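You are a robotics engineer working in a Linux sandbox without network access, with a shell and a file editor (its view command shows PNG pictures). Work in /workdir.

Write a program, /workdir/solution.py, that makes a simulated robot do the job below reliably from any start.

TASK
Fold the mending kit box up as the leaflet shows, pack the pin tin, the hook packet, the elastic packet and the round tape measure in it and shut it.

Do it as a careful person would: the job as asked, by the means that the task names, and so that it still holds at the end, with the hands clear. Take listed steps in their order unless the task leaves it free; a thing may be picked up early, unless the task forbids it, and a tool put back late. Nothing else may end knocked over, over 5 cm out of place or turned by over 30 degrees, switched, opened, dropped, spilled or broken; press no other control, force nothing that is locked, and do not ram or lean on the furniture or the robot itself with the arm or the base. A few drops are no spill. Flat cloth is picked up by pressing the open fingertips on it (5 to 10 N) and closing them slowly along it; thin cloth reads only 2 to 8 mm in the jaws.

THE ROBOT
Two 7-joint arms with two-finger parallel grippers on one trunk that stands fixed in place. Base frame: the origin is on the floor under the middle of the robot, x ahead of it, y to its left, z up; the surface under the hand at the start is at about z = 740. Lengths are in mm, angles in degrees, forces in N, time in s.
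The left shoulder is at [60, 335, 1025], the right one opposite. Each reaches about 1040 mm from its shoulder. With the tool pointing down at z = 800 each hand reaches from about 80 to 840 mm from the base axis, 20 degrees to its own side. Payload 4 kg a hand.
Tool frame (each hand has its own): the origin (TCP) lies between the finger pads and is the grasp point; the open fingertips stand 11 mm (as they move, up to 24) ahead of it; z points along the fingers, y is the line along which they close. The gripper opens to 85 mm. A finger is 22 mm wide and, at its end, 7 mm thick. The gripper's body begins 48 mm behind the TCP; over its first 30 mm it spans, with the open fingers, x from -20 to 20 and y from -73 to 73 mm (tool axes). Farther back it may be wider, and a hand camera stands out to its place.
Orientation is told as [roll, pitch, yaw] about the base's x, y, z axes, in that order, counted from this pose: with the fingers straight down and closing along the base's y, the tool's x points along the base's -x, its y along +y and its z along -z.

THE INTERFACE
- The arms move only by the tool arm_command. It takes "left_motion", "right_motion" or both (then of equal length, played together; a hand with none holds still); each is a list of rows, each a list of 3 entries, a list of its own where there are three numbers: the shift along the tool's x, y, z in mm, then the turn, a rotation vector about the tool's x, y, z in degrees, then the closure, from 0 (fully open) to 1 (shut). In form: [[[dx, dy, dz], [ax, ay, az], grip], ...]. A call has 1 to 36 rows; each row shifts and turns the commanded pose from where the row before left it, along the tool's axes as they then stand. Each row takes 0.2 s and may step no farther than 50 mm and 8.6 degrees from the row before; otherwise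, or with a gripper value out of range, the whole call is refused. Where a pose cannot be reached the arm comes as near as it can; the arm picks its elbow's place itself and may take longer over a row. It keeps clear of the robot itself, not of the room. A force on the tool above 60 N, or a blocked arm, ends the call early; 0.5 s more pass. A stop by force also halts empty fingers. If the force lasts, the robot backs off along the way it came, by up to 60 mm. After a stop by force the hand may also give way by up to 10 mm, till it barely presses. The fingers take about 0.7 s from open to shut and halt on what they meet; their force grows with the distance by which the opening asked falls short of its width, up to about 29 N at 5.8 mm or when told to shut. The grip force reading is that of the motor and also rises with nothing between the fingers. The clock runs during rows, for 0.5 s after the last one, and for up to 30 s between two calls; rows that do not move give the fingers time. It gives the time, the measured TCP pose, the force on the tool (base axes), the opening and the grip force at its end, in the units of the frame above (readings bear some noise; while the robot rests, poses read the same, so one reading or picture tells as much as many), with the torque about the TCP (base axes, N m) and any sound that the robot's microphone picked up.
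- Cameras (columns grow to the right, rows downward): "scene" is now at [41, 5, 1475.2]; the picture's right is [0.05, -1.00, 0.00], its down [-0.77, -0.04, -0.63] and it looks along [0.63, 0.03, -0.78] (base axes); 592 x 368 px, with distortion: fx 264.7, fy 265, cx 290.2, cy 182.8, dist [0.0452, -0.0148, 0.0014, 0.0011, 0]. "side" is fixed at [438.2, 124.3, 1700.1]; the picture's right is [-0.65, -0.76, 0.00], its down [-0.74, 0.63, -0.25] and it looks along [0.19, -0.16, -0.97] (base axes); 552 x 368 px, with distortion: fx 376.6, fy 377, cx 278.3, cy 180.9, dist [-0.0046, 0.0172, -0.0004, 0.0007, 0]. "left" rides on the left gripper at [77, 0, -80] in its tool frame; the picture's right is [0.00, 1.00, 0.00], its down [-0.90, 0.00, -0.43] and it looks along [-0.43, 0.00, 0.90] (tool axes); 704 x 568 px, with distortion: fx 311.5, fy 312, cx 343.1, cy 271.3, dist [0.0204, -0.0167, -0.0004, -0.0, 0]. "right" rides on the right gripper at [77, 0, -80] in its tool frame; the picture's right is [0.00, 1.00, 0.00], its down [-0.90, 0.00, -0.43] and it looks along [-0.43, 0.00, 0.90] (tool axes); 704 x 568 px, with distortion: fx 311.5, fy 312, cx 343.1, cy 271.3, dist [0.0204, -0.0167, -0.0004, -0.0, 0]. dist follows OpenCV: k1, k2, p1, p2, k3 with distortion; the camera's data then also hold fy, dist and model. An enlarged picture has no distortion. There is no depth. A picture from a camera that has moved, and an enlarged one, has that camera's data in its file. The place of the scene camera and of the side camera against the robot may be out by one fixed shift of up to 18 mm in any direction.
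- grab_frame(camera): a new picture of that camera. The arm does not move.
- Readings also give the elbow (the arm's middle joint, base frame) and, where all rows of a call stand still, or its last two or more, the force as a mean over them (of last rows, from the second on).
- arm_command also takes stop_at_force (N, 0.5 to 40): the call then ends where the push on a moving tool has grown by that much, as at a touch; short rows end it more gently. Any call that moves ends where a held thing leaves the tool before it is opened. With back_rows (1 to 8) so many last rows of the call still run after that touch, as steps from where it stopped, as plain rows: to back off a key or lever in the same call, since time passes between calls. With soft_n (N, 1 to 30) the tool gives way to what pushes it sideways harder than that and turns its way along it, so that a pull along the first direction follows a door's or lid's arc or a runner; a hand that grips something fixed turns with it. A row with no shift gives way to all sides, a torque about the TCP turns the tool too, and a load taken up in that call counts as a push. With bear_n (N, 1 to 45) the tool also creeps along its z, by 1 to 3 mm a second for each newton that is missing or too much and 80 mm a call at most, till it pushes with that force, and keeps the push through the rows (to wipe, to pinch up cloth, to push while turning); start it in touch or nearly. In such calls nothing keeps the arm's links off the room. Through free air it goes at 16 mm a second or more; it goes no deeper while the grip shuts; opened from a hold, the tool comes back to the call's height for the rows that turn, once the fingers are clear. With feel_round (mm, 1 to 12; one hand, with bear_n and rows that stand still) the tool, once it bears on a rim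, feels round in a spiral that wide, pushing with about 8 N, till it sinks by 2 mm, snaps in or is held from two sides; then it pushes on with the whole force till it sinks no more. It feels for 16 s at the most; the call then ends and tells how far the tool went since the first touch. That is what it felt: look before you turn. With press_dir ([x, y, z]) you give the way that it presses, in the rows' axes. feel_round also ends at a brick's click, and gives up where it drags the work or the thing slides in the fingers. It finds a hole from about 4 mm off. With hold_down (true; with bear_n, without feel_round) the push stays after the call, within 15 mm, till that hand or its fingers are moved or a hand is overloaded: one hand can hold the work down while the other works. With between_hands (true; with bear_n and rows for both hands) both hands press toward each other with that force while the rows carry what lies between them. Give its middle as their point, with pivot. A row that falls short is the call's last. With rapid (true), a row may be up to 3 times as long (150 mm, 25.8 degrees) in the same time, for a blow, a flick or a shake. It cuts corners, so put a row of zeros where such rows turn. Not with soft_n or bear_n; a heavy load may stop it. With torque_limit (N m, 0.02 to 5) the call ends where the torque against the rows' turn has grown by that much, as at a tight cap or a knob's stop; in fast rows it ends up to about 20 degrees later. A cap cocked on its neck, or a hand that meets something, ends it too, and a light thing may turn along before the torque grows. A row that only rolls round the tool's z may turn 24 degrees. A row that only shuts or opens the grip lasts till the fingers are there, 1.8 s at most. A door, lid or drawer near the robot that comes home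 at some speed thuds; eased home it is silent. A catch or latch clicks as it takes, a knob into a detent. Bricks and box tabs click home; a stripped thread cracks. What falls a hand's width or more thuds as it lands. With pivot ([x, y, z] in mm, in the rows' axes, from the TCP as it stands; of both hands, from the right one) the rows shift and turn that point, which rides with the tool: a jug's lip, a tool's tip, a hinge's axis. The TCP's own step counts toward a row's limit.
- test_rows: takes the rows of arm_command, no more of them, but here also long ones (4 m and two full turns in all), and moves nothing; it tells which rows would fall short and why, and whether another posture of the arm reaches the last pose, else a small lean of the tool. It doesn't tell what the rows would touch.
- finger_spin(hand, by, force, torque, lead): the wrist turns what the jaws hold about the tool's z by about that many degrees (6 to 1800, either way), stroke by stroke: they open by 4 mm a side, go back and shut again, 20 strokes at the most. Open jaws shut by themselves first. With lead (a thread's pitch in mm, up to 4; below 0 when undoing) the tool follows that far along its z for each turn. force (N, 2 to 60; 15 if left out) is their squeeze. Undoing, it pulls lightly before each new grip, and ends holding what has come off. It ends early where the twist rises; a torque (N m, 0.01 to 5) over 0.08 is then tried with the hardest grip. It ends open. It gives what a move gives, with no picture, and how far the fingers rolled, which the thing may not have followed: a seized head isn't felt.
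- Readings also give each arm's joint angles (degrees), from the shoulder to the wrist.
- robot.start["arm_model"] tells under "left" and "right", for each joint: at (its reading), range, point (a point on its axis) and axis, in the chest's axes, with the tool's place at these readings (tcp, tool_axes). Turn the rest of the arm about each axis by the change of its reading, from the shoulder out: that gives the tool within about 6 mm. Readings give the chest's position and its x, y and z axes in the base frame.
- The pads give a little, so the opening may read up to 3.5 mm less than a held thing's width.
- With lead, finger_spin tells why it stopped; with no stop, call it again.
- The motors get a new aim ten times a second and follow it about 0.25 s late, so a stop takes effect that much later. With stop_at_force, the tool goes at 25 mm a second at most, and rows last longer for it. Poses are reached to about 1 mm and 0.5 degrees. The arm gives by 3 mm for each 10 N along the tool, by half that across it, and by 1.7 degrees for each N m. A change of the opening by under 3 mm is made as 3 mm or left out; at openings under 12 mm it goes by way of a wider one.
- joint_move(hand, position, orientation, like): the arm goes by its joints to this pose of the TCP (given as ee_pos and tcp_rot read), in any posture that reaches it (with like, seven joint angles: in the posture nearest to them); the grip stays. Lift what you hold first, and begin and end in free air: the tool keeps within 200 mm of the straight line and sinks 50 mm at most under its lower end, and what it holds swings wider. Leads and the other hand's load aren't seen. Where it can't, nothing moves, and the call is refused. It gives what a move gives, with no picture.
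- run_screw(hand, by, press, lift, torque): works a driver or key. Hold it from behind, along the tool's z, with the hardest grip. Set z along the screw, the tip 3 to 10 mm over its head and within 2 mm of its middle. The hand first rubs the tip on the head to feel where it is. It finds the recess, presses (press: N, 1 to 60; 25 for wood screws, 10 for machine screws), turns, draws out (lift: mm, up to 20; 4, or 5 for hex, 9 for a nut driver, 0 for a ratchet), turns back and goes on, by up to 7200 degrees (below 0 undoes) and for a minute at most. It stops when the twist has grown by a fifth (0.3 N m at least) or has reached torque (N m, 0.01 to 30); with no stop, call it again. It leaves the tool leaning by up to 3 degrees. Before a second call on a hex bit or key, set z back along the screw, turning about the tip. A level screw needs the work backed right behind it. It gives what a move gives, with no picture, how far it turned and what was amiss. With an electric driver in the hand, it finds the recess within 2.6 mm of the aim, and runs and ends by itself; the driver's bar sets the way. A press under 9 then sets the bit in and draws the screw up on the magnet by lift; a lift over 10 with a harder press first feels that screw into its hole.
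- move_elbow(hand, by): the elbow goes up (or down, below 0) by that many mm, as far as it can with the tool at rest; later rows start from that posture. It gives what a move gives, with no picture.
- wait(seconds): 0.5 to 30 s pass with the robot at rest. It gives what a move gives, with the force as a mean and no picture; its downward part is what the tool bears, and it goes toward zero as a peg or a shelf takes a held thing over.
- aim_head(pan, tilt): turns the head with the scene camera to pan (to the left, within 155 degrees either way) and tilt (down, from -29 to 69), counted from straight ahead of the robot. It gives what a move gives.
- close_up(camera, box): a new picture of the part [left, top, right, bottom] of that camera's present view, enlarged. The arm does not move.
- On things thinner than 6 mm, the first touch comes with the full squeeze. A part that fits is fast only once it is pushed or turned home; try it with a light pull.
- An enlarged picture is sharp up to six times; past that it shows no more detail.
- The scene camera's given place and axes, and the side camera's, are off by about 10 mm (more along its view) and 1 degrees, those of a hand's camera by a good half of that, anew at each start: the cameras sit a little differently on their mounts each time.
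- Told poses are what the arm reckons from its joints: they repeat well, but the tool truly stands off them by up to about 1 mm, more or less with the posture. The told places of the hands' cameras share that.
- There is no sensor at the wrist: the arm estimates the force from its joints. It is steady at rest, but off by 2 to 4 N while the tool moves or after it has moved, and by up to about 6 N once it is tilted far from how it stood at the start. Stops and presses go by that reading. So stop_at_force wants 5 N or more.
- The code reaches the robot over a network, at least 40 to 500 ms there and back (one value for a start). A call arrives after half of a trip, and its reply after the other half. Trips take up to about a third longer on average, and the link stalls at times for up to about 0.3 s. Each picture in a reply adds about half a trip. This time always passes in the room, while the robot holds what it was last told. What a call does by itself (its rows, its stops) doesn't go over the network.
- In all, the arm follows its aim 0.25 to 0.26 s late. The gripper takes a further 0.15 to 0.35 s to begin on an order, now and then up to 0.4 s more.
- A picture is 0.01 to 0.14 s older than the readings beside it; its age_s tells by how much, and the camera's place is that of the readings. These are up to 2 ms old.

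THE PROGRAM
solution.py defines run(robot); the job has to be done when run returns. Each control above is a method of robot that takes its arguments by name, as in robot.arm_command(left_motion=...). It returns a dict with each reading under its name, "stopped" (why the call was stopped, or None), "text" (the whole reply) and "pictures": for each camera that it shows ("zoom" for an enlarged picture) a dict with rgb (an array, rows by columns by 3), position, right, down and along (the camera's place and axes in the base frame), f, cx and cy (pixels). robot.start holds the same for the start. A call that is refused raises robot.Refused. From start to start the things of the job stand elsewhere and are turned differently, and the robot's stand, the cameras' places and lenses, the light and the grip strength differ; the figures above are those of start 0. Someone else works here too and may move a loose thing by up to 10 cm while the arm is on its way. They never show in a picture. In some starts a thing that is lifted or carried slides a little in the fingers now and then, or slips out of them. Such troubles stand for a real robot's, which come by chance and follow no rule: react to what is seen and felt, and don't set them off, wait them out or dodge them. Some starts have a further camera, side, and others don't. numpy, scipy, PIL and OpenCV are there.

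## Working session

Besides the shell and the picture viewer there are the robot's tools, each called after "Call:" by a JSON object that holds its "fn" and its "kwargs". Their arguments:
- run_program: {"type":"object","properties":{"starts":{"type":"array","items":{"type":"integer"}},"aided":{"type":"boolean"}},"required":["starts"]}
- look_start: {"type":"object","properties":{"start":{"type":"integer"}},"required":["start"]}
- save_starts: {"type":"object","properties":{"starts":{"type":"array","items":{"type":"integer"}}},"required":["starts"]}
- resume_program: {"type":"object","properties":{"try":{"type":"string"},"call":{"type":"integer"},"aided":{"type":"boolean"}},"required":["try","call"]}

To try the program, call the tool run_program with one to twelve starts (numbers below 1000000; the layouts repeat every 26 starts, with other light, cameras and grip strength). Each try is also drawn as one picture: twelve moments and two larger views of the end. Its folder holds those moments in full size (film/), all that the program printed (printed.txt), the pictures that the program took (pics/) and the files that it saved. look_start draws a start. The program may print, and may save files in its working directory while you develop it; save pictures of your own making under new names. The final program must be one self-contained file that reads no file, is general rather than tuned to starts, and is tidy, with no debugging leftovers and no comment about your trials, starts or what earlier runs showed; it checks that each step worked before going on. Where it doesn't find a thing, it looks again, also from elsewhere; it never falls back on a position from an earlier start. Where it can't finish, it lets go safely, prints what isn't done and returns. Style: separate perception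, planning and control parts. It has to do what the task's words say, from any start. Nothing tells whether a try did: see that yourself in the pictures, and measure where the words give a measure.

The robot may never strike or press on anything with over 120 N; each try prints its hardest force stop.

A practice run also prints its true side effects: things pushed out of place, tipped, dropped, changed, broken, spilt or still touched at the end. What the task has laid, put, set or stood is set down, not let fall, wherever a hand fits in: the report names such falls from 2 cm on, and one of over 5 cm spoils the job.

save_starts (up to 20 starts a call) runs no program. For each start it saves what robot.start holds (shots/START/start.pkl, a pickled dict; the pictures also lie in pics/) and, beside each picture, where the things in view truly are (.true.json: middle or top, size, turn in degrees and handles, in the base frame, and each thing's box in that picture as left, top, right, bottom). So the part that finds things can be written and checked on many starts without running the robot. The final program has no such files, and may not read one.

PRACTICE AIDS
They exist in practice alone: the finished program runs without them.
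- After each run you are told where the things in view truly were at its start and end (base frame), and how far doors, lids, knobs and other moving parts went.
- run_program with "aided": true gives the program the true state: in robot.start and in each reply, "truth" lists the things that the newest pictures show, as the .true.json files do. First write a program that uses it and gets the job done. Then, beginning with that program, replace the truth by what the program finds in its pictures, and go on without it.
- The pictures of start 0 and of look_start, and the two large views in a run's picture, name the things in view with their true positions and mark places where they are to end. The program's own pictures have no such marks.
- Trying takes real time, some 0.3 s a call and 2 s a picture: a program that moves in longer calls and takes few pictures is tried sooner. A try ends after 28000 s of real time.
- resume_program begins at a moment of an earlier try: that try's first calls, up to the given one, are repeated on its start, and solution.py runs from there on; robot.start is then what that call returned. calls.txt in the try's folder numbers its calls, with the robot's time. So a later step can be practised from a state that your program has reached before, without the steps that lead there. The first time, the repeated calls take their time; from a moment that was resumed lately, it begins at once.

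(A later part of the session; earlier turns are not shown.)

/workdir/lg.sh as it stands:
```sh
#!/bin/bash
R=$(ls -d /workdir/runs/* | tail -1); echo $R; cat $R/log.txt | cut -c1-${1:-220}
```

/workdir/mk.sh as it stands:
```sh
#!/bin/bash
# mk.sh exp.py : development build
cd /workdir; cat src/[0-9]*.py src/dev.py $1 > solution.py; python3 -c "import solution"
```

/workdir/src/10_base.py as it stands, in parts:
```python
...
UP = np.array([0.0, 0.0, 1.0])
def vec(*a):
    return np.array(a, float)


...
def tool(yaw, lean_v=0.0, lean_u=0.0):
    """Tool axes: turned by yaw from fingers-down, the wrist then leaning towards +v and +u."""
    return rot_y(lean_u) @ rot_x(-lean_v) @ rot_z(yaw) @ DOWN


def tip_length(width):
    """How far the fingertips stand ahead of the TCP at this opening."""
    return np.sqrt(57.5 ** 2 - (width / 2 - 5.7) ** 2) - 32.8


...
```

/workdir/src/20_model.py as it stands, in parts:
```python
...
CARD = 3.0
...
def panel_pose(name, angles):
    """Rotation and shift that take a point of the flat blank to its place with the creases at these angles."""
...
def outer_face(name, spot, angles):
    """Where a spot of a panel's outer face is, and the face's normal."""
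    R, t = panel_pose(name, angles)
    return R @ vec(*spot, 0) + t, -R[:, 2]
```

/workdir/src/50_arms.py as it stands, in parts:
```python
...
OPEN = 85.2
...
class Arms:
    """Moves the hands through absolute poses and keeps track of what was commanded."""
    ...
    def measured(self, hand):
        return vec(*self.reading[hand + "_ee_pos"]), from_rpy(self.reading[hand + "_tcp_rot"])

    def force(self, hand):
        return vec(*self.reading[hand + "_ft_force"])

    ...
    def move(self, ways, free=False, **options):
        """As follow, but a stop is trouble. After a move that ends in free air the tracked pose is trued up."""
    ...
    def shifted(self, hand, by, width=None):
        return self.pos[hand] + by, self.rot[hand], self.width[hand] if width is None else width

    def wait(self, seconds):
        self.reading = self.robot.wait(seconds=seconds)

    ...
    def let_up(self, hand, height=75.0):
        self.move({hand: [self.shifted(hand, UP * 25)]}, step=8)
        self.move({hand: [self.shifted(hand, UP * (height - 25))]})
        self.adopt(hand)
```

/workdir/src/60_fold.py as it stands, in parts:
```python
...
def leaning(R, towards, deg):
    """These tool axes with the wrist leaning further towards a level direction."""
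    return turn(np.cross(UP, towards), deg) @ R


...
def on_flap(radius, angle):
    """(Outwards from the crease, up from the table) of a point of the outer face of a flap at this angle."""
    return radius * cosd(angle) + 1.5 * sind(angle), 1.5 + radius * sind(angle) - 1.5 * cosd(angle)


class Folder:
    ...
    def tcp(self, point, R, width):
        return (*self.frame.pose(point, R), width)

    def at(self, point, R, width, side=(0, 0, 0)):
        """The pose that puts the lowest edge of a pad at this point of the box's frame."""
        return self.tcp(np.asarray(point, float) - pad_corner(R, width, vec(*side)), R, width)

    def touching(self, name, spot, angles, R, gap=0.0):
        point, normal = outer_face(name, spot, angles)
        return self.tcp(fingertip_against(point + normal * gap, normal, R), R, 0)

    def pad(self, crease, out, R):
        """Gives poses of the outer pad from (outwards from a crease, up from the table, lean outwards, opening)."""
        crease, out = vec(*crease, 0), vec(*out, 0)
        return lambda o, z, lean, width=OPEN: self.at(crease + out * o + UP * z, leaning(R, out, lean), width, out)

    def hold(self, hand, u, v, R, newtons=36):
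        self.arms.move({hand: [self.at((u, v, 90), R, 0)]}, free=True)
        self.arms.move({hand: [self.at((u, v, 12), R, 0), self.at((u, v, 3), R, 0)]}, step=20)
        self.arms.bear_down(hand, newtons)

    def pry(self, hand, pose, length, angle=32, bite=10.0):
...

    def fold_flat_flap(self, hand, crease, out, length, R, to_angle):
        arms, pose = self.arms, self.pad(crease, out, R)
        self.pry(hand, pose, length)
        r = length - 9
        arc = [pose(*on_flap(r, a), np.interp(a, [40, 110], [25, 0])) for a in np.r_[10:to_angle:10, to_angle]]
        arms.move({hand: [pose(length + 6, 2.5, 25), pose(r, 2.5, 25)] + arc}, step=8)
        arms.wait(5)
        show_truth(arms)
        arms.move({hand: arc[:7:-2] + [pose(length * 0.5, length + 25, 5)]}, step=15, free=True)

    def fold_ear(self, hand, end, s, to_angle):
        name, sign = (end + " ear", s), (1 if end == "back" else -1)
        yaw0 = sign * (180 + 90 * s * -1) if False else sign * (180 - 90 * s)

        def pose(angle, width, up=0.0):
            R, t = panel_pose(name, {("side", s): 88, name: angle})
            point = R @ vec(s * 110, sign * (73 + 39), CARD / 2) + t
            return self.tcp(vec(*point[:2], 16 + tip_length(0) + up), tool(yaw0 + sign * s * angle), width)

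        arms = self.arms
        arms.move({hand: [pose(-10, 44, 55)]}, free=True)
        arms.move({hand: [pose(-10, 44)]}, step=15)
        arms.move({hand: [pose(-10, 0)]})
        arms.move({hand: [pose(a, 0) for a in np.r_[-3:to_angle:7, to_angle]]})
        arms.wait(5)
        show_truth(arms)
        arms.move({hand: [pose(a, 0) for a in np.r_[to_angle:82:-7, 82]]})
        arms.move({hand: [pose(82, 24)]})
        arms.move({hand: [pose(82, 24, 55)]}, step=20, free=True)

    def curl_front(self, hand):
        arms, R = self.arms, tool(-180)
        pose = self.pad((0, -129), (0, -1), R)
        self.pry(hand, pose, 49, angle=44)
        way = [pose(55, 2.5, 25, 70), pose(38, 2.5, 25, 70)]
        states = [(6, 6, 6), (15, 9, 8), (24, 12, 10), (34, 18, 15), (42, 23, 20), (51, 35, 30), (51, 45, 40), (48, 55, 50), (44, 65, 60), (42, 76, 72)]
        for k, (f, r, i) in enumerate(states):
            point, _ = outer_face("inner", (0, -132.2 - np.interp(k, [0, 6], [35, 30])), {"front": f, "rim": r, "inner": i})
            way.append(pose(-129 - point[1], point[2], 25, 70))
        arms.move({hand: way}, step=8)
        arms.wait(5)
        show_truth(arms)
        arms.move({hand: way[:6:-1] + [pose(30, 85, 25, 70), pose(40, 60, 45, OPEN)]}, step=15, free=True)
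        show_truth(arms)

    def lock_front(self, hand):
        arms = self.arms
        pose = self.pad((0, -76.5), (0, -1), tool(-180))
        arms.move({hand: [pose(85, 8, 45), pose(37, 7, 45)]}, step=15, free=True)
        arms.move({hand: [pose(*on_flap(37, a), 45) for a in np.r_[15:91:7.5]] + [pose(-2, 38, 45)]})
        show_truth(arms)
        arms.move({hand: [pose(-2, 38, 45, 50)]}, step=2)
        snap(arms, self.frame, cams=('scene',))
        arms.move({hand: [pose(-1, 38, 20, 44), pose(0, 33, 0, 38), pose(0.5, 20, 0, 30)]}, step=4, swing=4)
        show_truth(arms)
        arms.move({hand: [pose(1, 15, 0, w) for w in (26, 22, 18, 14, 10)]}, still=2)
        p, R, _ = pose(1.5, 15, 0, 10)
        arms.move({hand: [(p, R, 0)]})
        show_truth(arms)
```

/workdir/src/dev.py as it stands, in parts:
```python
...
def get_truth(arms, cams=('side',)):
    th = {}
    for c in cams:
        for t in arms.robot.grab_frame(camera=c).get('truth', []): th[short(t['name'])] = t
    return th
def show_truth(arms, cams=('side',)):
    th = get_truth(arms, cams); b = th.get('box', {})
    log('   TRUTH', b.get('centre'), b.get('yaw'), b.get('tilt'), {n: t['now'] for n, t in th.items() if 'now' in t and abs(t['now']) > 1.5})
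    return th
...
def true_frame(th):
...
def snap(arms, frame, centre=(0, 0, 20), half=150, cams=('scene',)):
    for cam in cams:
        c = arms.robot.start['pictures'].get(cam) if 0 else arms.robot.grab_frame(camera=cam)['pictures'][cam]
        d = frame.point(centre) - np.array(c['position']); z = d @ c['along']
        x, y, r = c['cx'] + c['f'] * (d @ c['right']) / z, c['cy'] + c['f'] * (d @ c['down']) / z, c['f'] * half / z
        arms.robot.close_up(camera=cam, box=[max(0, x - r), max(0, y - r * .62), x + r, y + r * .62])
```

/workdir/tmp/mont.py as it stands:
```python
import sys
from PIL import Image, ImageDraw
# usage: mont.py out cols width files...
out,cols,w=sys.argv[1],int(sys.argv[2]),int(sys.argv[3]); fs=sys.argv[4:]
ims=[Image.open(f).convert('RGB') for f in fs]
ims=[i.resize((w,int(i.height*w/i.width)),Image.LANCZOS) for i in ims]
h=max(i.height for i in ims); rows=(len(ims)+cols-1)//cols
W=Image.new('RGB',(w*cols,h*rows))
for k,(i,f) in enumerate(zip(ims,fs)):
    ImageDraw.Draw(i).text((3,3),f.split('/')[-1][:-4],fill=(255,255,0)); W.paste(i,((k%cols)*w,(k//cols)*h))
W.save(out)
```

View /workdir/tmp/a.png

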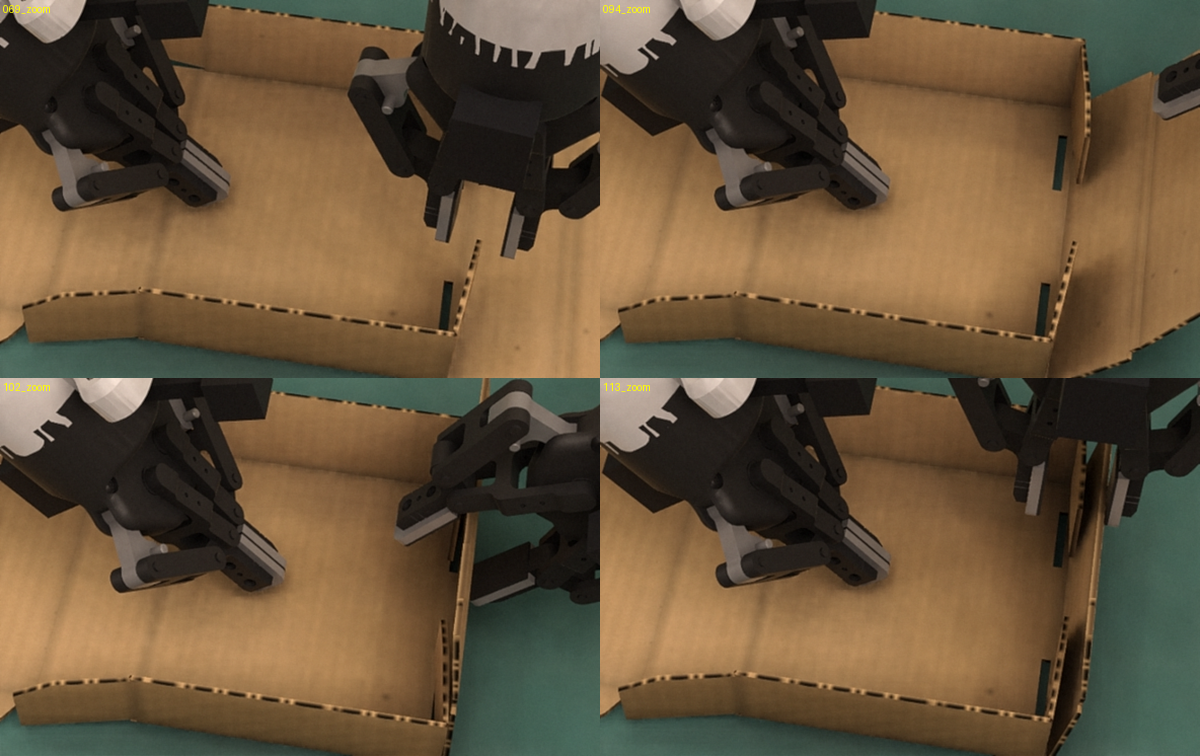

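```bash
cd /workdir && python3 - <<'EOF'
s=open('src/60_fold.py').read()
a=s.index('    def curl_front'); b=s.index('    def lock_front')
s=s[:a]+'''    def raise_front(self, hand):
        arms, R = self.arms, tool(-180)
        pose = self.pad((0, -129), (0, -1), R)
        self.pry(hand, pose, 49, angle=48)
        way = [pose(55, 2.5, 25), pose(38, 2.5, 25)]
        for f in np.r_[5:71:10]:
            point, _ = outer_face("inner", (0, -162), {"front": f, "rim": 5, "inner": 8})
            way.append(pose(-129 - point[1], point[2], np.interp(f, [5, 45], [25, 40])))
        arms.move({hand: way}, step=10)
        show_truth(arms)
        arms.move({hand: [pose(40, 75, 45)]}, step=15, free=True)
        show_truth(arms)

    def curl_inner(self, hand):
        arms, R = self.arms, tool(-180)

        def pose(front, curl, lean, gap=0.0):
            angles = {"front": front, "rim": curl, "inner": curl}
            return self.touching("inner", (0, -165), angles, leaning(R, vec(0, -1, 0), lean), gap)

        arms.move({hand: [pose(25, 5, 60, 25)]}, step=15, free=True)
        way = [pose(f, 6, np.interp(f, [25, 60], [60, 45])) for f in np.r_[25:91:8.1]]
        way += [pose(90, c, np.interp(c, [20, 60], [45, 15])) for c in np.r_[12:73:6]]
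        arms.move({hand: way[:15]}, step=10)
        show_truth(arms)
        arms.move({hand: way[15:]}, step=10)
        arms.wait(5)
        show_truth(arms)
        snap(arms, self.frame)
        p, R1, _ = pose(60, 35, 40, 25)
        arms.move({hand: way[:14:-1] + [(p, R1, 0)]}, step=15, free=True)
        show_truth(arms)
        arms.move({hand: [self.pad((0, -76.5), (0, -1), R)(100, 70, 45)]}, step=15, free=True)

'''+s[b:]
s=s.replace('arms.move({hand: [pose(85, 8, 45), pose(37, 7, 45)]}, step=15, free=True)','arms.move({hand: [pose(85, 18, 45), pose(*on_flap(37, 25), 45)]}, step=15, free=True)').replace('np.r_[15:91:7.5]','np.r_[30:91:7.5]')
open('src/60_fold.py','w').write(s)
EOF
cat > exp.py <<'EOF'
def run(robot):
    arms = Arms(robot); f = true_frame(get_truth(arms, ('side', 'scene'))); k = Folder(arms, f)
    L, F = f.lid_hand, f.front_hand
    k.raise_front(F)
    k.frame = true_frame(show_truth(arms))
    k.curl_inner(F)
    k.frame = true_frame(show_truth(arms))
    k.lock_front(F)
    arms.move({F: [arms.shifted(F, 0, 30)]})
    arms.move({F: [arms.shifted(F, UP * 80)]})
    show_truth(arms)
    snap(arms, f)
EOF
./mk.sh exp.py
```

```text
(no output)
```

Call:
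{"fn": "resume_program", "kwargs": {"try": "017_start19", "call": 59, "aided": true}}

```text
start 19: the program crashed; ended at 135 s after 18 calls; force stops 1, the hardest at 60 N; side effects: kit box is still touched; kit box inner is still touched; picture: runs/018_start19/film.png
truly, at the start (base frame, mm): mending kit box middle [567.0, 6.0, 741.0], turned -4.0 degrees; pin tin middle [607.0, -267.0, 749.0], turned -136.0 degrees; mending kit box inside top [567.0, 8.0, 743.0], turned -4.0 degrees; hook packet middle [570.0, -367.0, 749.0], turned -100.0 degrees; elastic packet middle [680.0, 417.0, 749.0], turned -139.0 degrees; round tape measure middle [546.0, 451.0, 749.0], turned 98.0 degrees; mending kit box left lid wing middle [480.0, 213.0, 741.0], turned to 0.0 degrees (shut 90.0, open 0.0); mending kit box lid middle [580.0, 203.0, 741.0], turned to 0.0 degrees (shut 90.0, open 0.0); mending kit box lid flap middle [586.0, 295.0, 741.0], turned to 0.0 degrees (shut 90.0, open 0.0); mending kit box inner wall middle [557.0, -150.0, 741.0], turned to 0.0 degrees (shut 90.0, open 0.0); mending kit box left back ear middle [463.0, 114.0, 741.0], turned to 0.0 degrees (shut 90.0, open 0.0); mending kit box wall top middle [559.0, -122.0, 741.0], turned to -0.0 degrees (shut 90.0, open 0.0); mending kit box back wall middle [574.0, 107.0, 741.0], turned to -0.0 degrees (shut 90.0, open 0.0); mending kit box front wall middle [560.0, -95.0, 741.0], turned to -0.0 degrees (shut 90.0, open 0.0); mending kit box left front ear middle [450.0, -89.0, 741.0], turned to -0.0 degrees (shut 90.0, open 0.0); mending kit box right lid wing middle [681.0, 200.0, 741.0], turned to 0.0 degrees (shut 90.0, open 0.0)
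truly, at the end (base frame, mm): mending kit box middle [574.0, 9.0, 741.0], turned -5.0 degrees; pin tin middle [607.0, -267.0, 749.0], turned -136.0 degrees; mending kit box inside top [574.0, 11.0, 743.0], turned -5.0 degrees; hook packet middle [570.0, -367.0, 749.0], turned -100.0 degrees; elastic packet middle [680.0, 417.0, 749.0], turned -139.0 degrees; round tape measure middle [546.0, 451.0, 749.0], turned 98.0 degrees; mending kit box inner wall middle [571.0, -26.0, 805.0], turned to -74.6 degrees (shut 90.0, open 0.0); mending kit box wall top middle [570.0, -40.0, 784.0], turned to 72.1 degrees (shut 90.0, open 0.0); mending kit box back wall middle [584.0, 110.0, 742.0], turned to 0.0 degrees (shut 90.0, open 0.0); mending kit box front wall middle [568.0, -55.0, 763.0], turned to 118.5 degrees (shut 90.0, open 0.0); mending kit box right side middle [676.0, 0.0, 761.0], turned to 51.2 degrees (shut 90.0, open 0.0); mending kit box left side middle [473.0, 19.0, 761.0], turned to 51.3 degrees (shut 90.0, open 0.0); mending kit box left front ear middle [478.0, -28.0, 768.0], turned to 156.3 degrees (shut 90.0, open 0.0); mending kit box right front ear middle [662.0, -45.0, 768.0], turned to 156.8 degrees (shut 90.0, open 0.0); mending kit box right back ear middle [687.0, 100.0, 759.0], turned to -5.4 degrees (shut 90.0, open 0.0); mending kit box left back ear middle [480.0, 119.0, 759.0], turned to -5.4 degrees (shut 90.0, open 0.0)
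truly, parts that move: mending kit box left lid wing turns from 90 (shut) to 0 (open) degrees: 0 at the start, 0 to 0 on the way, -0 at the end; mending kit box lid turns from 90 (shut) to 0 (open) degrees: 0 at the start, -0.1 to 0 on the way, 0 at the end; mending kit box lid flap turns from 90 (shut) to 0 (open) degrees: 0 at the start, 0 to 0 on the way, 0 at the end; mending kit box inner wall turns from 90 (shut) to 0 (open) degrees: 0 at the start, -74.8 to 24.5 on the way, -74.6 at the end; mending kit box left back ear turns from 90 (shut) to 0 (open) degrees: 0 at the start, -29 to 0 on the way, -5.4 at the end; mending kit box wall top turns from 90 (shut) to 0 (open) degrees: -0 at the start, -0 to 72.2 on the way, 72.1 at the end; mending kit box back wall turns from 90 (shut) to 0 (open) degrees: -0 at the start, -0 to 0.1 on the way, 0 at the end; mending kit box front wall turns from 90 (shut) to 0 (open) degrees: -0 at the start, -0 to 118.5 on the way, 118.5 at the end
Traceback (most recent call last):
  File "solution.py", line 440, in run
    k.curl_inner(F)
    ~~~~~~~~~~~~^^^
  File "solution.py", line 369, in curl_inner
    arms.move({hand: way[15:]}, step=10)
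    ~~~~~~~~~^^^^^^^^^^^^^^^^^^^^^^^^^^^
  File "solution.py", line 237, in move
    raise Trouble(why)
<run_path>.Trouble: stopped in row 5 (right hand): the force on the tool passed its limit at 60 N (the readings are from after the stop); the commanded pose is now the measured one
```

```bash
cd /workdir && ./lg.sh 260; python3 tmp/mont.py tmp/a.png 2 600 $(ls -d runs/* | tail -1)/pics/*zoom.png
```

```text
/workdir/runs/018_start19
t110 r [557,-139,834] e[0.4,-0.6,0.7] F[0,1,1] w85  
t112 r [557,-139,761] e[0.4,-0.3,-0.1] F[0,0,2] w85  
t113 r [559,-132,752] e[0.9,-11.0,1.0] F[-1,-12,5] w86  
t117 r [560,-119,785] e[1.0,-10.6,1.7] F[-1,-12,6] w86  
   TRUTH [569.0, 5.0, 741.0] -5.0 0 {'inner wall': 24.5, 'wall top': 15.9, 'right front ear': 82.6, 'left front ear': 82.6, 'right side': 84.5, 'left side': 85.7, 'right back ear': -9.6, 'left back ear': -12.5}
t119 r [556,-151,780] e[0.2,-0.8,-0.1] F[1,2,0] w85  
   TRUTH [569.0, 5.0, 741.0] -5.0 0 {'inner wall': 7.0, 'right side': 84.5, 'left side': 85.7, 'left front ear': 82.6, 'right front ear': 82.6, 'right back ear': -9.6, 'left back ear': -12.5}
t123 r [562,-78,857] e[0.2,-1.4,0.2] F[3,-2,1] w85  
   TRUTH [570.0, 5.0, 741.0] -5.0 0 {'inner wall': 16.1, 'wall top': 10.4, 'right side': 83.6, 'front wall': 57.9, 'left side': 84.3, 'left front ear': 84.2, 'right front ear': 83.8, 'right back ear': -9.6, 'left back ear': -12.5}
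t125 r [557,-142,853] e[0.3,-0.5,-0.0] F[1,1,0] w85  
   TRUTH [570.0, 5.0, 741.0] -5.0 0 {'inner wall': 8.4, 'wall top': 2.8, 'right side': 83.6, 'left side': 84.3, 'right back ear': -9.6, 'front wall': 25.1, 'left back ear': -12.5, 'left front ear': 83.2, 'right front ear': 83.0}
   TRUTH [570.0, 5.0, 741.0] -5.0 0 {'inner wall': 8.4, 'wall top': 2.8, 'right side': 83.6, 'left side': 84.3, 'right back ear': -9.6, 'front wall': 25.1, 'left back ear': -12.5, 'left front ear': 83.2, 'right front ear': 83.0}
t127 r [554,-181,769] e[0.8,4.0,1.4] F[4,11,4] w4  
t133 r [566,-49,848] e[0.7,-3.4,23.3] F[-12,-6,42] w11  
   TRUTH [570.0, 4.0, 741.0] -5.0 0 {'inner wall': -25.2, 'wall top': 20.5, 'front wall': 110.5, 'right side': 63.3, 'left side': 63.7, 'right back ear': -9.1, 'right front ear': 155.3, 'left front ear': 157.2, 'left back ear': -9.2}
t135 r [571,-24,840] e[5.5,20.2,49.0] F[0,-2,9] w9 stopped in row 5 (right hand): the force on the tool passed its limit at 60 N (the readings are from after the stop); the commanded pose is now the measured one Traceback (most recent call last):
  File "/workdir/tmp/mont.py", line 5, in <module>
    ims=[Image.open(f).convert('RGB') for f in fs]
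         ~~~~~~~~~~^^^
    fp = builtins.open(filename, "rb")
FileNotFoundError: [Errno 2] No such file or directory: 'runs/018_start19/pics/*zoom.png'
```

```bash
cd /workdir && python3 - <<'EOF'
s=open('src/60_fold.py').read()
s=s.replace("arms.move({hand: [pose(40, 75, 45)]}, step=15, free=True)","arms.move({hand: [pose(30, 75, 45), pose(95, 60, 45)]}, step=15, free=True)\n        arms.move({hand: [arms.shifted(hand, 0, 0)]})")
s=s.replace("arms.move({hand: [pose(25, 5, 60, 25)]}, step=15, free=True)","p, R1, _ = pose(25, 6, 60, 6)\n        arms.move({hand: [(p - self.frame.axes[:, 1] * 50, R1, 0), (p, R1, 0)]}, step=15, free=True)")
s=s.replace("np.r_[5:71:10]","np.r_[5:86:10]")
open('src/60_fold.py','w').write(s)
EOF
./mk.sh exp.py
```

```text
(no output)
```

Call:
{"fn": "resume_program", "kwargs": {"try": "017_start19", "call": 59, "aided": true}}

```text
start 19: the program ran to its end; ended at 167 s after 43 calls; force stops 0; side effects: kit box is still touched; picture: runs/019_start19/film.png
truly, at the start (base frame, mm): mending kit box middle [567.0, 6.0, 741.0], turned -4.0 degrees; pin tin middle [607.0, -267.0, 749.0], turned -136.0 degrees; mending kit box inside top [567.0, 8.0, 743.0], turned -4.0 degrees; hook packet middle [570.0, -367.0, 749.0], turned -100.0 degrees; elastic packet middle [680.0, 417.0, 749.0], turned -139.0 degrees; round tape measure middle [546.0, 451.0, 749.0], turned 98.0 degrees; mending kit box left lid wing middle [480.0, 213.0, 741.0], turned to 0.0 degrees (shut 90.0, open 0.0); mending kit box lid middle [580.0, 203.0, 741.0], turned to 0.0 degrees (shut 90.0, open 0.0); mending kit box lid flap middle [586.0, 295.0, 741.0], turned to 0.0 degrees (shut 90.0, open 0.0); mending kit box inner wall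 middle [557.0, -150.0, 741.0], turned to 0.0 degrees (shut 90.0, open 0.0); mending kit box left back ear middle [463.0, 114.0, 741.0], turned to 0.0 degrees (shut 90.0, open 0.0); mending kit box wall top middle [559.0, -122.0, 741.0], turned to -0.0 degrees (shut 90.0, open 0.0); mending kit box back wall middle [574.0, 107.0, 741.0], turned to -0.0 degrees (shut 90.0, open 0.0); mending kit box front wall middle [560.0, -95.0, 741.0], turned to -0.0 degrees (shut 90.0, open 0.0); mending kit box left front ear middle [450.0, -89.0, 741.0], turned to -0.0 degrees (shut 90.0, open 0.0); mending kit box right lid wing middle [681.0, 200.0, 741.0], turned to 0.0 degrees (shut 90.0, open 0.0)
truly, at the end (base frame, mm): mending kit box middle [572.0, 4.0, 741.0], turned -5.0 degrees; pin tin middle [607.0, -267.0, 749.0], turned -136.0 degrees; mending kit box inside top [572.0, 5.0, 743.0], turned -5.0 degrees; hook packet middle [570.0, -367.0, 749.0], turned -100.0 degrees; elastic packet middle [680.0, 417.0, 749.0], turned -139.0 degrees; round tape measure middle [546.0, 451.0, 749.0], turned 98.0 degrees; mending kit box inner wall middle [563.0, -86.0, 801.0], turned to 64.2 degrees (shut 90.0, open 0.0); mending kit box back wall middle [581.0, 104.0, 741.0], turned to 0.0 degrees (shut 90.0, open 0.0); mending kit box wall top middle [562.0, -104.0, 783.0], turned to 26.0 degrees (shut 90.0, open 0.0); mending kit box right side middle [660.0, -5.0, 766.0], turned to 84.6 degrees (shut 90.0, open 0.0); mending kit box left side middle [484.0, 12.0, 766.0], turned to 85.7 degrees (shut 90.0, open 0.0); mending kit box front wall middle [563.0, -88.0, 761.0], turned to 51.5 degrees (shut 90.0, open 0.0); mending kit box left front ear middle [505.0, -67.0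, 768.0], turned to 84.0 degrees (shut 90.0, open 0.0); mending kit box right front ear middle [624.0, -78.0, 769.0], turned to 83.0 degrees (shut 90.0, open 0.0); mending kit box right back ear middle [674.0, 95.0, 765.0], turned to -9.6 degrees (shut 90.0, open 0.0); mending kit box left back ear middle [487.0, 112.0, 765.0], turned to -12.5 degrees (shut 90.0, open 0.0)
truly, parts that move: mending kit box left lid wing turns from 90 (shut) to 0 (open) degrees: 0 at the start, 0 to 0 on the way, 0 at the end; mending kit box lid turns from 90 (shut) to 0 (open) degrees: 0 at the start, 0 to 0 on the way, 0 at the end; mending kit box lid flap turns from 90 (shut) to 0 (open) degrees: 0 at the start, 0 to 0 on the way, 0 at the end; mending kit box inner wall turns from 90 (shut) to 0 (open) degrees: 0 at the start, 0 to 113.9 on the way, 64.2 at the end; mending kit box left back ear turns from 90 (shut) to 0 (open) degrees: 0 at the start, -12.5 to 0 on the way, -12.5 at the end; mending kit box wall top turns from 90 (shut) to 0 (open) degrees: -0 at the start, -0.5 to 50.6 on the way, 26 at the end; mending kit box back wall turns from 90 (shut) to 0 (open) degrees: -0 at the start, -0 to -0 on the way, 0 at the end; mending kit box front wall turns from 90 (shut) to 0 (open) degrees: -0 at the start, -0 to 92.3 on the way, 51.5 at the end
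```

```bash
cd /workdir && ./lg.sh 260; python3 tmp/mont.py tmp/a.png 2 600 $(ls -d runs/* | tail -1)/pics/*zoom.png
```

```text
/workdir/runs/019_start19
t110 r [557,-139,834] e[0.0,-0.6,-0.0] F[0,1,1] w85  
t112 r [558,-139,762] e[1.3,-0.7,0.2] F[1,0,2] w85  
t113 r [558,-131,752] e[-0.6,-10.7,0.8] F[-1,-14,7] w86  
t117 r [559,-120,784] e[-0.5,-10.7,1.1] F[-1,-13,7] w86  
   TRUTH [569.0, 5.0, 741.0] -5.0 0 {'inner wall': 25.2, 'wall top': 15.0, 'left front ear': 82.6, 'right front ear': 82.6, 'right side': 84.5, 'left side': 85.7, 'right back ear': -9.6, 'left back ear': -12.5}
t119 r [554,-150,781] e[-1.2,0.9,0.5] F[0,1,0] w85  
   TRUTH [569.0, 5.0, 741.0] -5.0 0 {'inner wall': 7.6, 'right side': 84.5, 'left front ear': 82.6, 'left side': 85.7, 'right front ear': 82.6, 'right back ear': -9.6, 'left back ear': -12.5}
t124 r [565,-49,863] e[0.9,-1.6,0.3] F[1,-3,1] w85  
   TRUTH [570.0, 5.0, 741.0] -5.0 0 {'inner wall': 16.7, 'wall top': 8.0, 'right side': 82.6, 'left side': 83.5, 'front wall': 78.8, 'right back ear': -9.6, 'left front ear': 87.7, 'right front ear': 87.5, 'left back ear': -12.5}
t127 r [552,-198,837] e[0.3,-1.5,-0.8] F[2,1,2] w85  
t129 r [552,-198,837] e[-0.2,0.1,-0.4] F[1,1,1] w0  
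   TRUTH [570.0, 5.0, 741.0] -5.0 0 {'inner wall': 9.4, 'right side': 82.6, 'left side': 83.5, 'right back ear': -9.6, 'left back ear': -12.5, 'right front ear': 83.0, 'left front ear': 83.2, 'front wall': 36.4}
   TRUTH [570.0, 5.0, 741.0] -5.0 0 {'inner wall': 9.4, 'right side': 82.6, 'left side': 83.5, 'right back ear': -9.6, 'left back ear': -12.5, 'right front ear': 83.0, 'left front ear': 83.2, 'front wall': 36.4}
t132 r [555,-175,784] e[-0.1,-0.7,-0.2] F[2,1,0] w0  
t137 r [566,-47,826] e[0.4,-1.4,2.0] F[2,-3,5] w0  
   TRUTH [571.0, 4.0, 741.0] -5.0 0 {'inner wall': 25.0, 'wall top': 47.2, 'front wall': 92.3, 'left front ear': 106.7, 'right front ear': 104.7, 'right side': 81.2, 'left side': 82.0, 'right back ear': -9.6, 'left back ear': -12.5}
t139 r [567,-42,815] e[0.7,2.5,23.9] F[-9,-3,37] w0  
   TRUTH [571.0, 4.0, 741.0] -5.0 0 {'inner wall': 90.5, 'wall top': 50.6, 'front wall': 87.6, 'left front ear': 89.3, 'right front ear': 89.3, 'right side': 86.0, 'left side': 86.0, 'right back ear': -9.6, 'left back ear': -12.5}
t147 r [560,-112,852] e[-0.3,-0.9,0.4] F[1,2,0] w0  
   TRUTH [571.0, 4.0, 741.0] -5.0 0 {'inner wall': 50.3, 'wall top': 26.0, 'right side': 84.5, 'front wall': 50.6, 'left side': 85.7, 'right back ear': -9.6, 'left front ear': 83.8, 'right front ear': 83.0, 'left back ear': -12.5}
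t149 r [557,-150,848] e[-0.3,-1.0,-0.1] F[1,2,1] w85  
   TRUTH [571.0, 4.0, 741.0] -5.0 0 {'inner wall': 50.3, 'wall top': 26.0, 'right side': 84.5, 'left side': 85.7, 'front wall': 50.6, 'right back ear': -9.6, 'left back ear': -12.5, 'left front ear': 83.8, 'right front ear': 83.0}
t151 r [563,-85,793] e[-0.0,-1.1,-0.7] F[1,0,1] w85  
t154 r [566,-50,816] e[0.2,-1.9,0.4] F[1,-3,3] w85  
   TRUTH [571.0, 4.0, 741.0] -5.0 0 {'inner wall': 50.3, 'wall top': 25.6, 'front wall': 89.9, 'left front ear': 91.2, 'right front ear': 91.7, 'right side': 81.8, 'left side': 83.1, 'right back ear': -9.6, 'left back ear': -12.5}
t156 r [565,-70,810] e[0.3,-2.0,-0.3] F[1,-1,2] w50  
t160 r [566,-56,796] e[0.5,1.4,12.4] F[-6,-2,22] w35  
   TRUTH [571.0, 4.0, 741.0] -5.0 0 {'wall top': 28.5, 'inner wall': 99.8, 'front wall': 90.7, 'left front ear': 92.0, 'right front ear': 92.0, 'right side': 83.2, 'left side': 83.3, 'right back ear': -9.6, 'left back ear': -12.5}
t162 r [566,-62,790] e[1.3,6.4,10.1] F[-2,7,14] w26  
t163 r [566,-64,788] e[1.2,4.9,8.0] F[0,5,12] w22  
   TRUTH [571.0, 4.0, 741.0] -5.0 0 {'wall top': 41.5, 'inner wall': 113.9, 'front wall': 89.3, 'left front ear': 89.5, 'right front ear': 89.5, 'right side': 85.9, 'left side': 85.9, 'right back ear': -9.6, 'left back ear': -12.5}
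t165 r [565,-63,788] e[1.0,5.3,8.0] F[1,4,1] w31  
t166 r [564,-70,859] e[-0.3,-1.2,-1.0] F[0,0,-1] w30  
   TRUTH [572.0, 4.0, 741.0] -5.0 0 {'inner wall': 64.3, 'wall top': 26.0, 'right side': 84.6, 'left side': 85.8, 'front wall': 51.5, 'left front ear': 84.0, 'right front ear': 83.1, 'right back ear': -9.6, 'left back ear': -12.5}
```

```bash
cd /workdir && python3 - <<'EOF'
s=open('src/50_arms.py').read()
s=s.replace('''    def wait(self, seconds):''','''    def make_good(self, hand, limit):
        """Pushes on by as much as the arm has given way, so that the tool gets to where it was sent."""
        goal = self.pos[hand]
        for _ in range(3):
            lag = goal - self.measured(hand)[0]
            spare = limit - np.linalg.norm(self.force(hand))
            if np.linalg.norm(lag) < 1.2 or spare < 2:
                return
            self.move({hand: [self.shifted(hand, lag * min(1.2, spare / 2 / np.linalg.norm(lag)))]}, step=4)

    def wait(self, seconds):''')
open('src/50_arms.py','w').write(s)
s=open('src/60_fold.py').read()
a=s.index('    def fold_flat_flap'); b=s.index('    def raise_front')
s=s[:a]+'''    def fold_flat_flap(self, hand, crease, out, length, R, to_angle):
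        arms, pose = self.arms, self.pad(crease, out, R)
        self.pry(hand, pose, length, angle=40)
        r = length - 9
        arc = [pose(*on_flap(r, a), np.interp(a, [40, 110], [25, 8]), np.interp(a, [40, 120], [OPEN, 30]))
               for a in np.r_[10:to_angle:10, to_angle]]
        arms.move({hand: [pose(length + 6, 2.5, 25), pose(r, 2.5, 25)] + arc}, step=8)
        arms.make_good(hand, 38)
        arms.wait(4)
        show_truth(arms)
        back = [pose(*on_flap(r, a), 8, 30) for a in np.r_[to_angle - 15:84:-15]]
        arms.move({hand: back + [pose(12, length + 25, 8, 30)]}, step=15, free=True)

    def fold_ear(self, hand, end, s, to_angle):
        name, sign = (end + " ear", s), (1 if end == "back" else -1)
        yaw0 = sign * (180 - 90 * s)

        def pose(angle, width, up=0.0):
            R, t = panel_pose(name, {("side", s): 89, name: angle})
            point = R @ vec(s * 110, sign * (73 + 46), CARD / 2) + t
            return self.tcp(vec(*point[:2], 14 + tip_length(0) + up), tool(yaw0 + sign * s * angle), width)

        arms = self.arms
        arms.move({hand: [pose(-12, 44, 55)]}, free=True)
        arms.move({hand: [pose(-12, 44)]}, step=15)
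        arms.move({hand: [pose(-12, 0)]})
        arms.move({hand: [pose(a, 0) for a in np.r_[-5:to_angle:7, to_angle]]})
        arms.wait(5)
        show_truth(arms)
        arms.move({hand: [pose(a, 0) for a in np.r_[to_angle:88:-7, 88]]})
        arms.move({hand: [pose(88, 24)]})
        arms.move({hand: [pose(88, 24, 55)]}, step=20, free=True)

'''+s[b:]
open('src/60_fold.py','w').write(s)
EOF
cat > exp.py <<'EOF'
def run(robot):
    arms = Arms(robot); f = true_frame(get_truth(arms, ('side', 'scene'))); k = Folder(arms, f)
    L, F = f.lid_hand, f.front_hand
    arms.move({L: [k.at((0, 60, 150), tool(90, 40), 0)], F: [k.at((0, -60, 150), tool(-90, -40), 0)]}, free=True)
    k.hold(L, 0, 60, tool(90, 40))
    for s in (-1, 1):
        k.fold_flat_flap(F, (86.5 * s, 12), (s, 0), 48.5, tool(-90, -40), 162)
        k.frame = true_frame(show_truth(arms))
    arms.move({F: [k.at((100, -110, 120), tool(-90), 44)]}, free=True)
    for s in (1, -1):
        k.fold_ear(F, 'front', s, 153)
        k.frame = true_frame(show_truth(arms))
    arms.move({F: [k.at((0, -150, 120), tool(-180), OPEN)]}, free=True)
    arms.let_up(L)
    k.hold(L, 0, 30, tool(90, 40))
    k.frame = true_frame(show_truth(arms))
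    k.raise_front(F)
    k.frame = true_frame(show_truth(arms))
    k.curl_inner(F)
    k.frame = true_frame(show_truth(arms))
    k.lock_front(F)
    arms.move({F: [arms.shifted(F, 0, 30)]})
    arms.move({F: [arms.shifted(F, UP * 80)]})
    show_truth(arms)
    snap(arms, f)
EOF
./mk.sh exp.py
```

```text
(no output)
```

Call:
{"fn": "run_program", "kwargs": {"starts": [19], "aided": true}}

```text
start 19: the program ran to its end; ended at 171 s after 105 calls; force stops 0; side effects: kit box is still touched; picture: runs/020_start19/film.png
truly, at the start (base frame, mm): mending kit box middle [567.0, 6.0, 741.0], turned -4.0 degrees; pin tin middle [607.0, -267.0, 749.0], turned -136.0 degrees; mending kit box inside top [567.0, 8.0, 743.0], turned -4.0 degrees; hook packet middle [570.0, -367.0, 749.0], turned -100.0 degrees; elastic packet middle [680.0, 417.0, 749.0], turned -139.0 degrees; round tape measure middle [546.0, 451.0, 749.0], turned 98.0 degrees; mending kit box left lid wing middle [480.0, 213.0, 741.0], turned to 0.0 degrees (shut 90.0, open 0.0); mending kit box lid middle [580.0, 203.0, 741.0], turned to 0.0 degrees (shut 90.0, open 0.0); mending kit box lid flap middle [586.0, 295.0, 741.0], turned to 0.0 degrees (shut 90.0, open 0.0); mending kit box inner wall middle [557.0, -150.0, 741.0], turned to 0.0 degrees (shut 90.0, open 0.0); mending kit box left back ear middle [463.0, 114.0, 741.0], turned to 0.0 degrees (shut 90.0, open 0.0); mending kit box wall top middle [559.0, -122.0, 741.0], turned to -0.0 degrees (shut 90.0, open 0.0); mending kit box back wall middle [574.0, 107.0, 741.0], turned to -0.0 degrees (shut 90.0, open 0.0); mending kit box front wall middle [560.0, -95.0, 741.0], turned to -0.0 degrees (shut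 90.0, open 0.0); mending kit box left front ear middle [450.0, -89.0, 741.0], turned to -0.0 degrees (shut 90.0, open 0.0); mending kit box right lid wing middle [681.0, 200.0, 741.0], turned to 0.0 degrees (shut 90.0, open 0.0)
truly, at the end (base frame, mm): mending kit box middle [571.0, 4.0, 741.0], turned -5.0 degrees; pin tin middle [607.0, -267.0, 749.0], turned -136.0 degrees; mending kit box inside top [572.0, 5.0, 743.0], turned -5.0 degrees; hook packet middle [570.0, -367.0, 749.0], turned -100.0 degrees; elastic packet middle [680.0, 417.0, 749.0], turned -139.0 degrees; round tape measure middle [546.0, 451.0, 749.0], turned 98.0 degrees; mending kit box inner wall middle [563.0, -81.0, 801.0], turned to 33.7 degrees (shut 90.0, open 0.0); mending kit box back wall middle [581.0, 105.0, 742.0], turned to 0.0 degrees (shut 90.0, open 0.0); mending kit box wall top middle [561.0, -101.0, 784.0], turned to 57.4 degrees (shut 90.0, open 0.0); mending kit box right side middle [657.0, -4.0, 766.0], turned to 90.2 degrees (shut 90.0, open 0.0); mending kit box left side middle [485.0, 12.0, 766.0], turned to 90.5 degrees (shut 90.0, open 0.0); mending kit box front wall middle [563.0, -88.0, 761.0], turned to 52.2 degrees (shut 90.0, open 0.0); mending kit box left front ear middle [508.0, -64.0, 766.0], turned to 89.4 degrees (shut 90.0, open 0.0); mending kit box right front ear middle [621.0, -75.0, 766.0], turned to 89.1 degrees (shut 90.0, open 0.0); mending kit box right back ear middle [685.0, 87.0, 766.0], turned to -43.4 degrees (shut 90.0, open 0.0); mending kit box left back ear middle [476.0, 107.0, 766.0], turned to -43.1 degrees (shut 90.0, open 0.0)
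truly, parts that move: mending kit box left lid wing turns from 90 (shut) to 0 (open) degrees: 0 at the start, 0 to 0 on the way, -0 at the end; mending kit box lid turns from 90 (shut) to 0 (open) degrees: 0 at the start, -0.1 to 0 on the way, -0 at the end; mending kit box lid flap turns from 90 (shut) to 0 (open) degrees: 0 at the start, 0 to 0 on the way, 0 at the end; mending kit box inner wall turns from 90 (shut) to 0 (open) degrees: 0 at the start, 0 to 63.8 on the way, 33.7 at the end; mending kit box left back ear turns from 90 (shut) to 0 (open) degrees: 0 at the start, -77.6 to 0 on the way, -43.1 at the end; mending kit box wall top turns from 90 (shut) to 0 (open) degrees: -0 at the start, -0.5 to 98.5 on the way, 57.4 at the end; mending kit box back wall turns from 90 (shut) to 0 (open) degrees: -0 at the start, -0 to 0.1 on the way, 0 at the end; mending kit box front wall turns from 90 (shut) to 0 (open) degrees: -0 at the start, -0 to 90.5 on the way, 52.2 at the end
```

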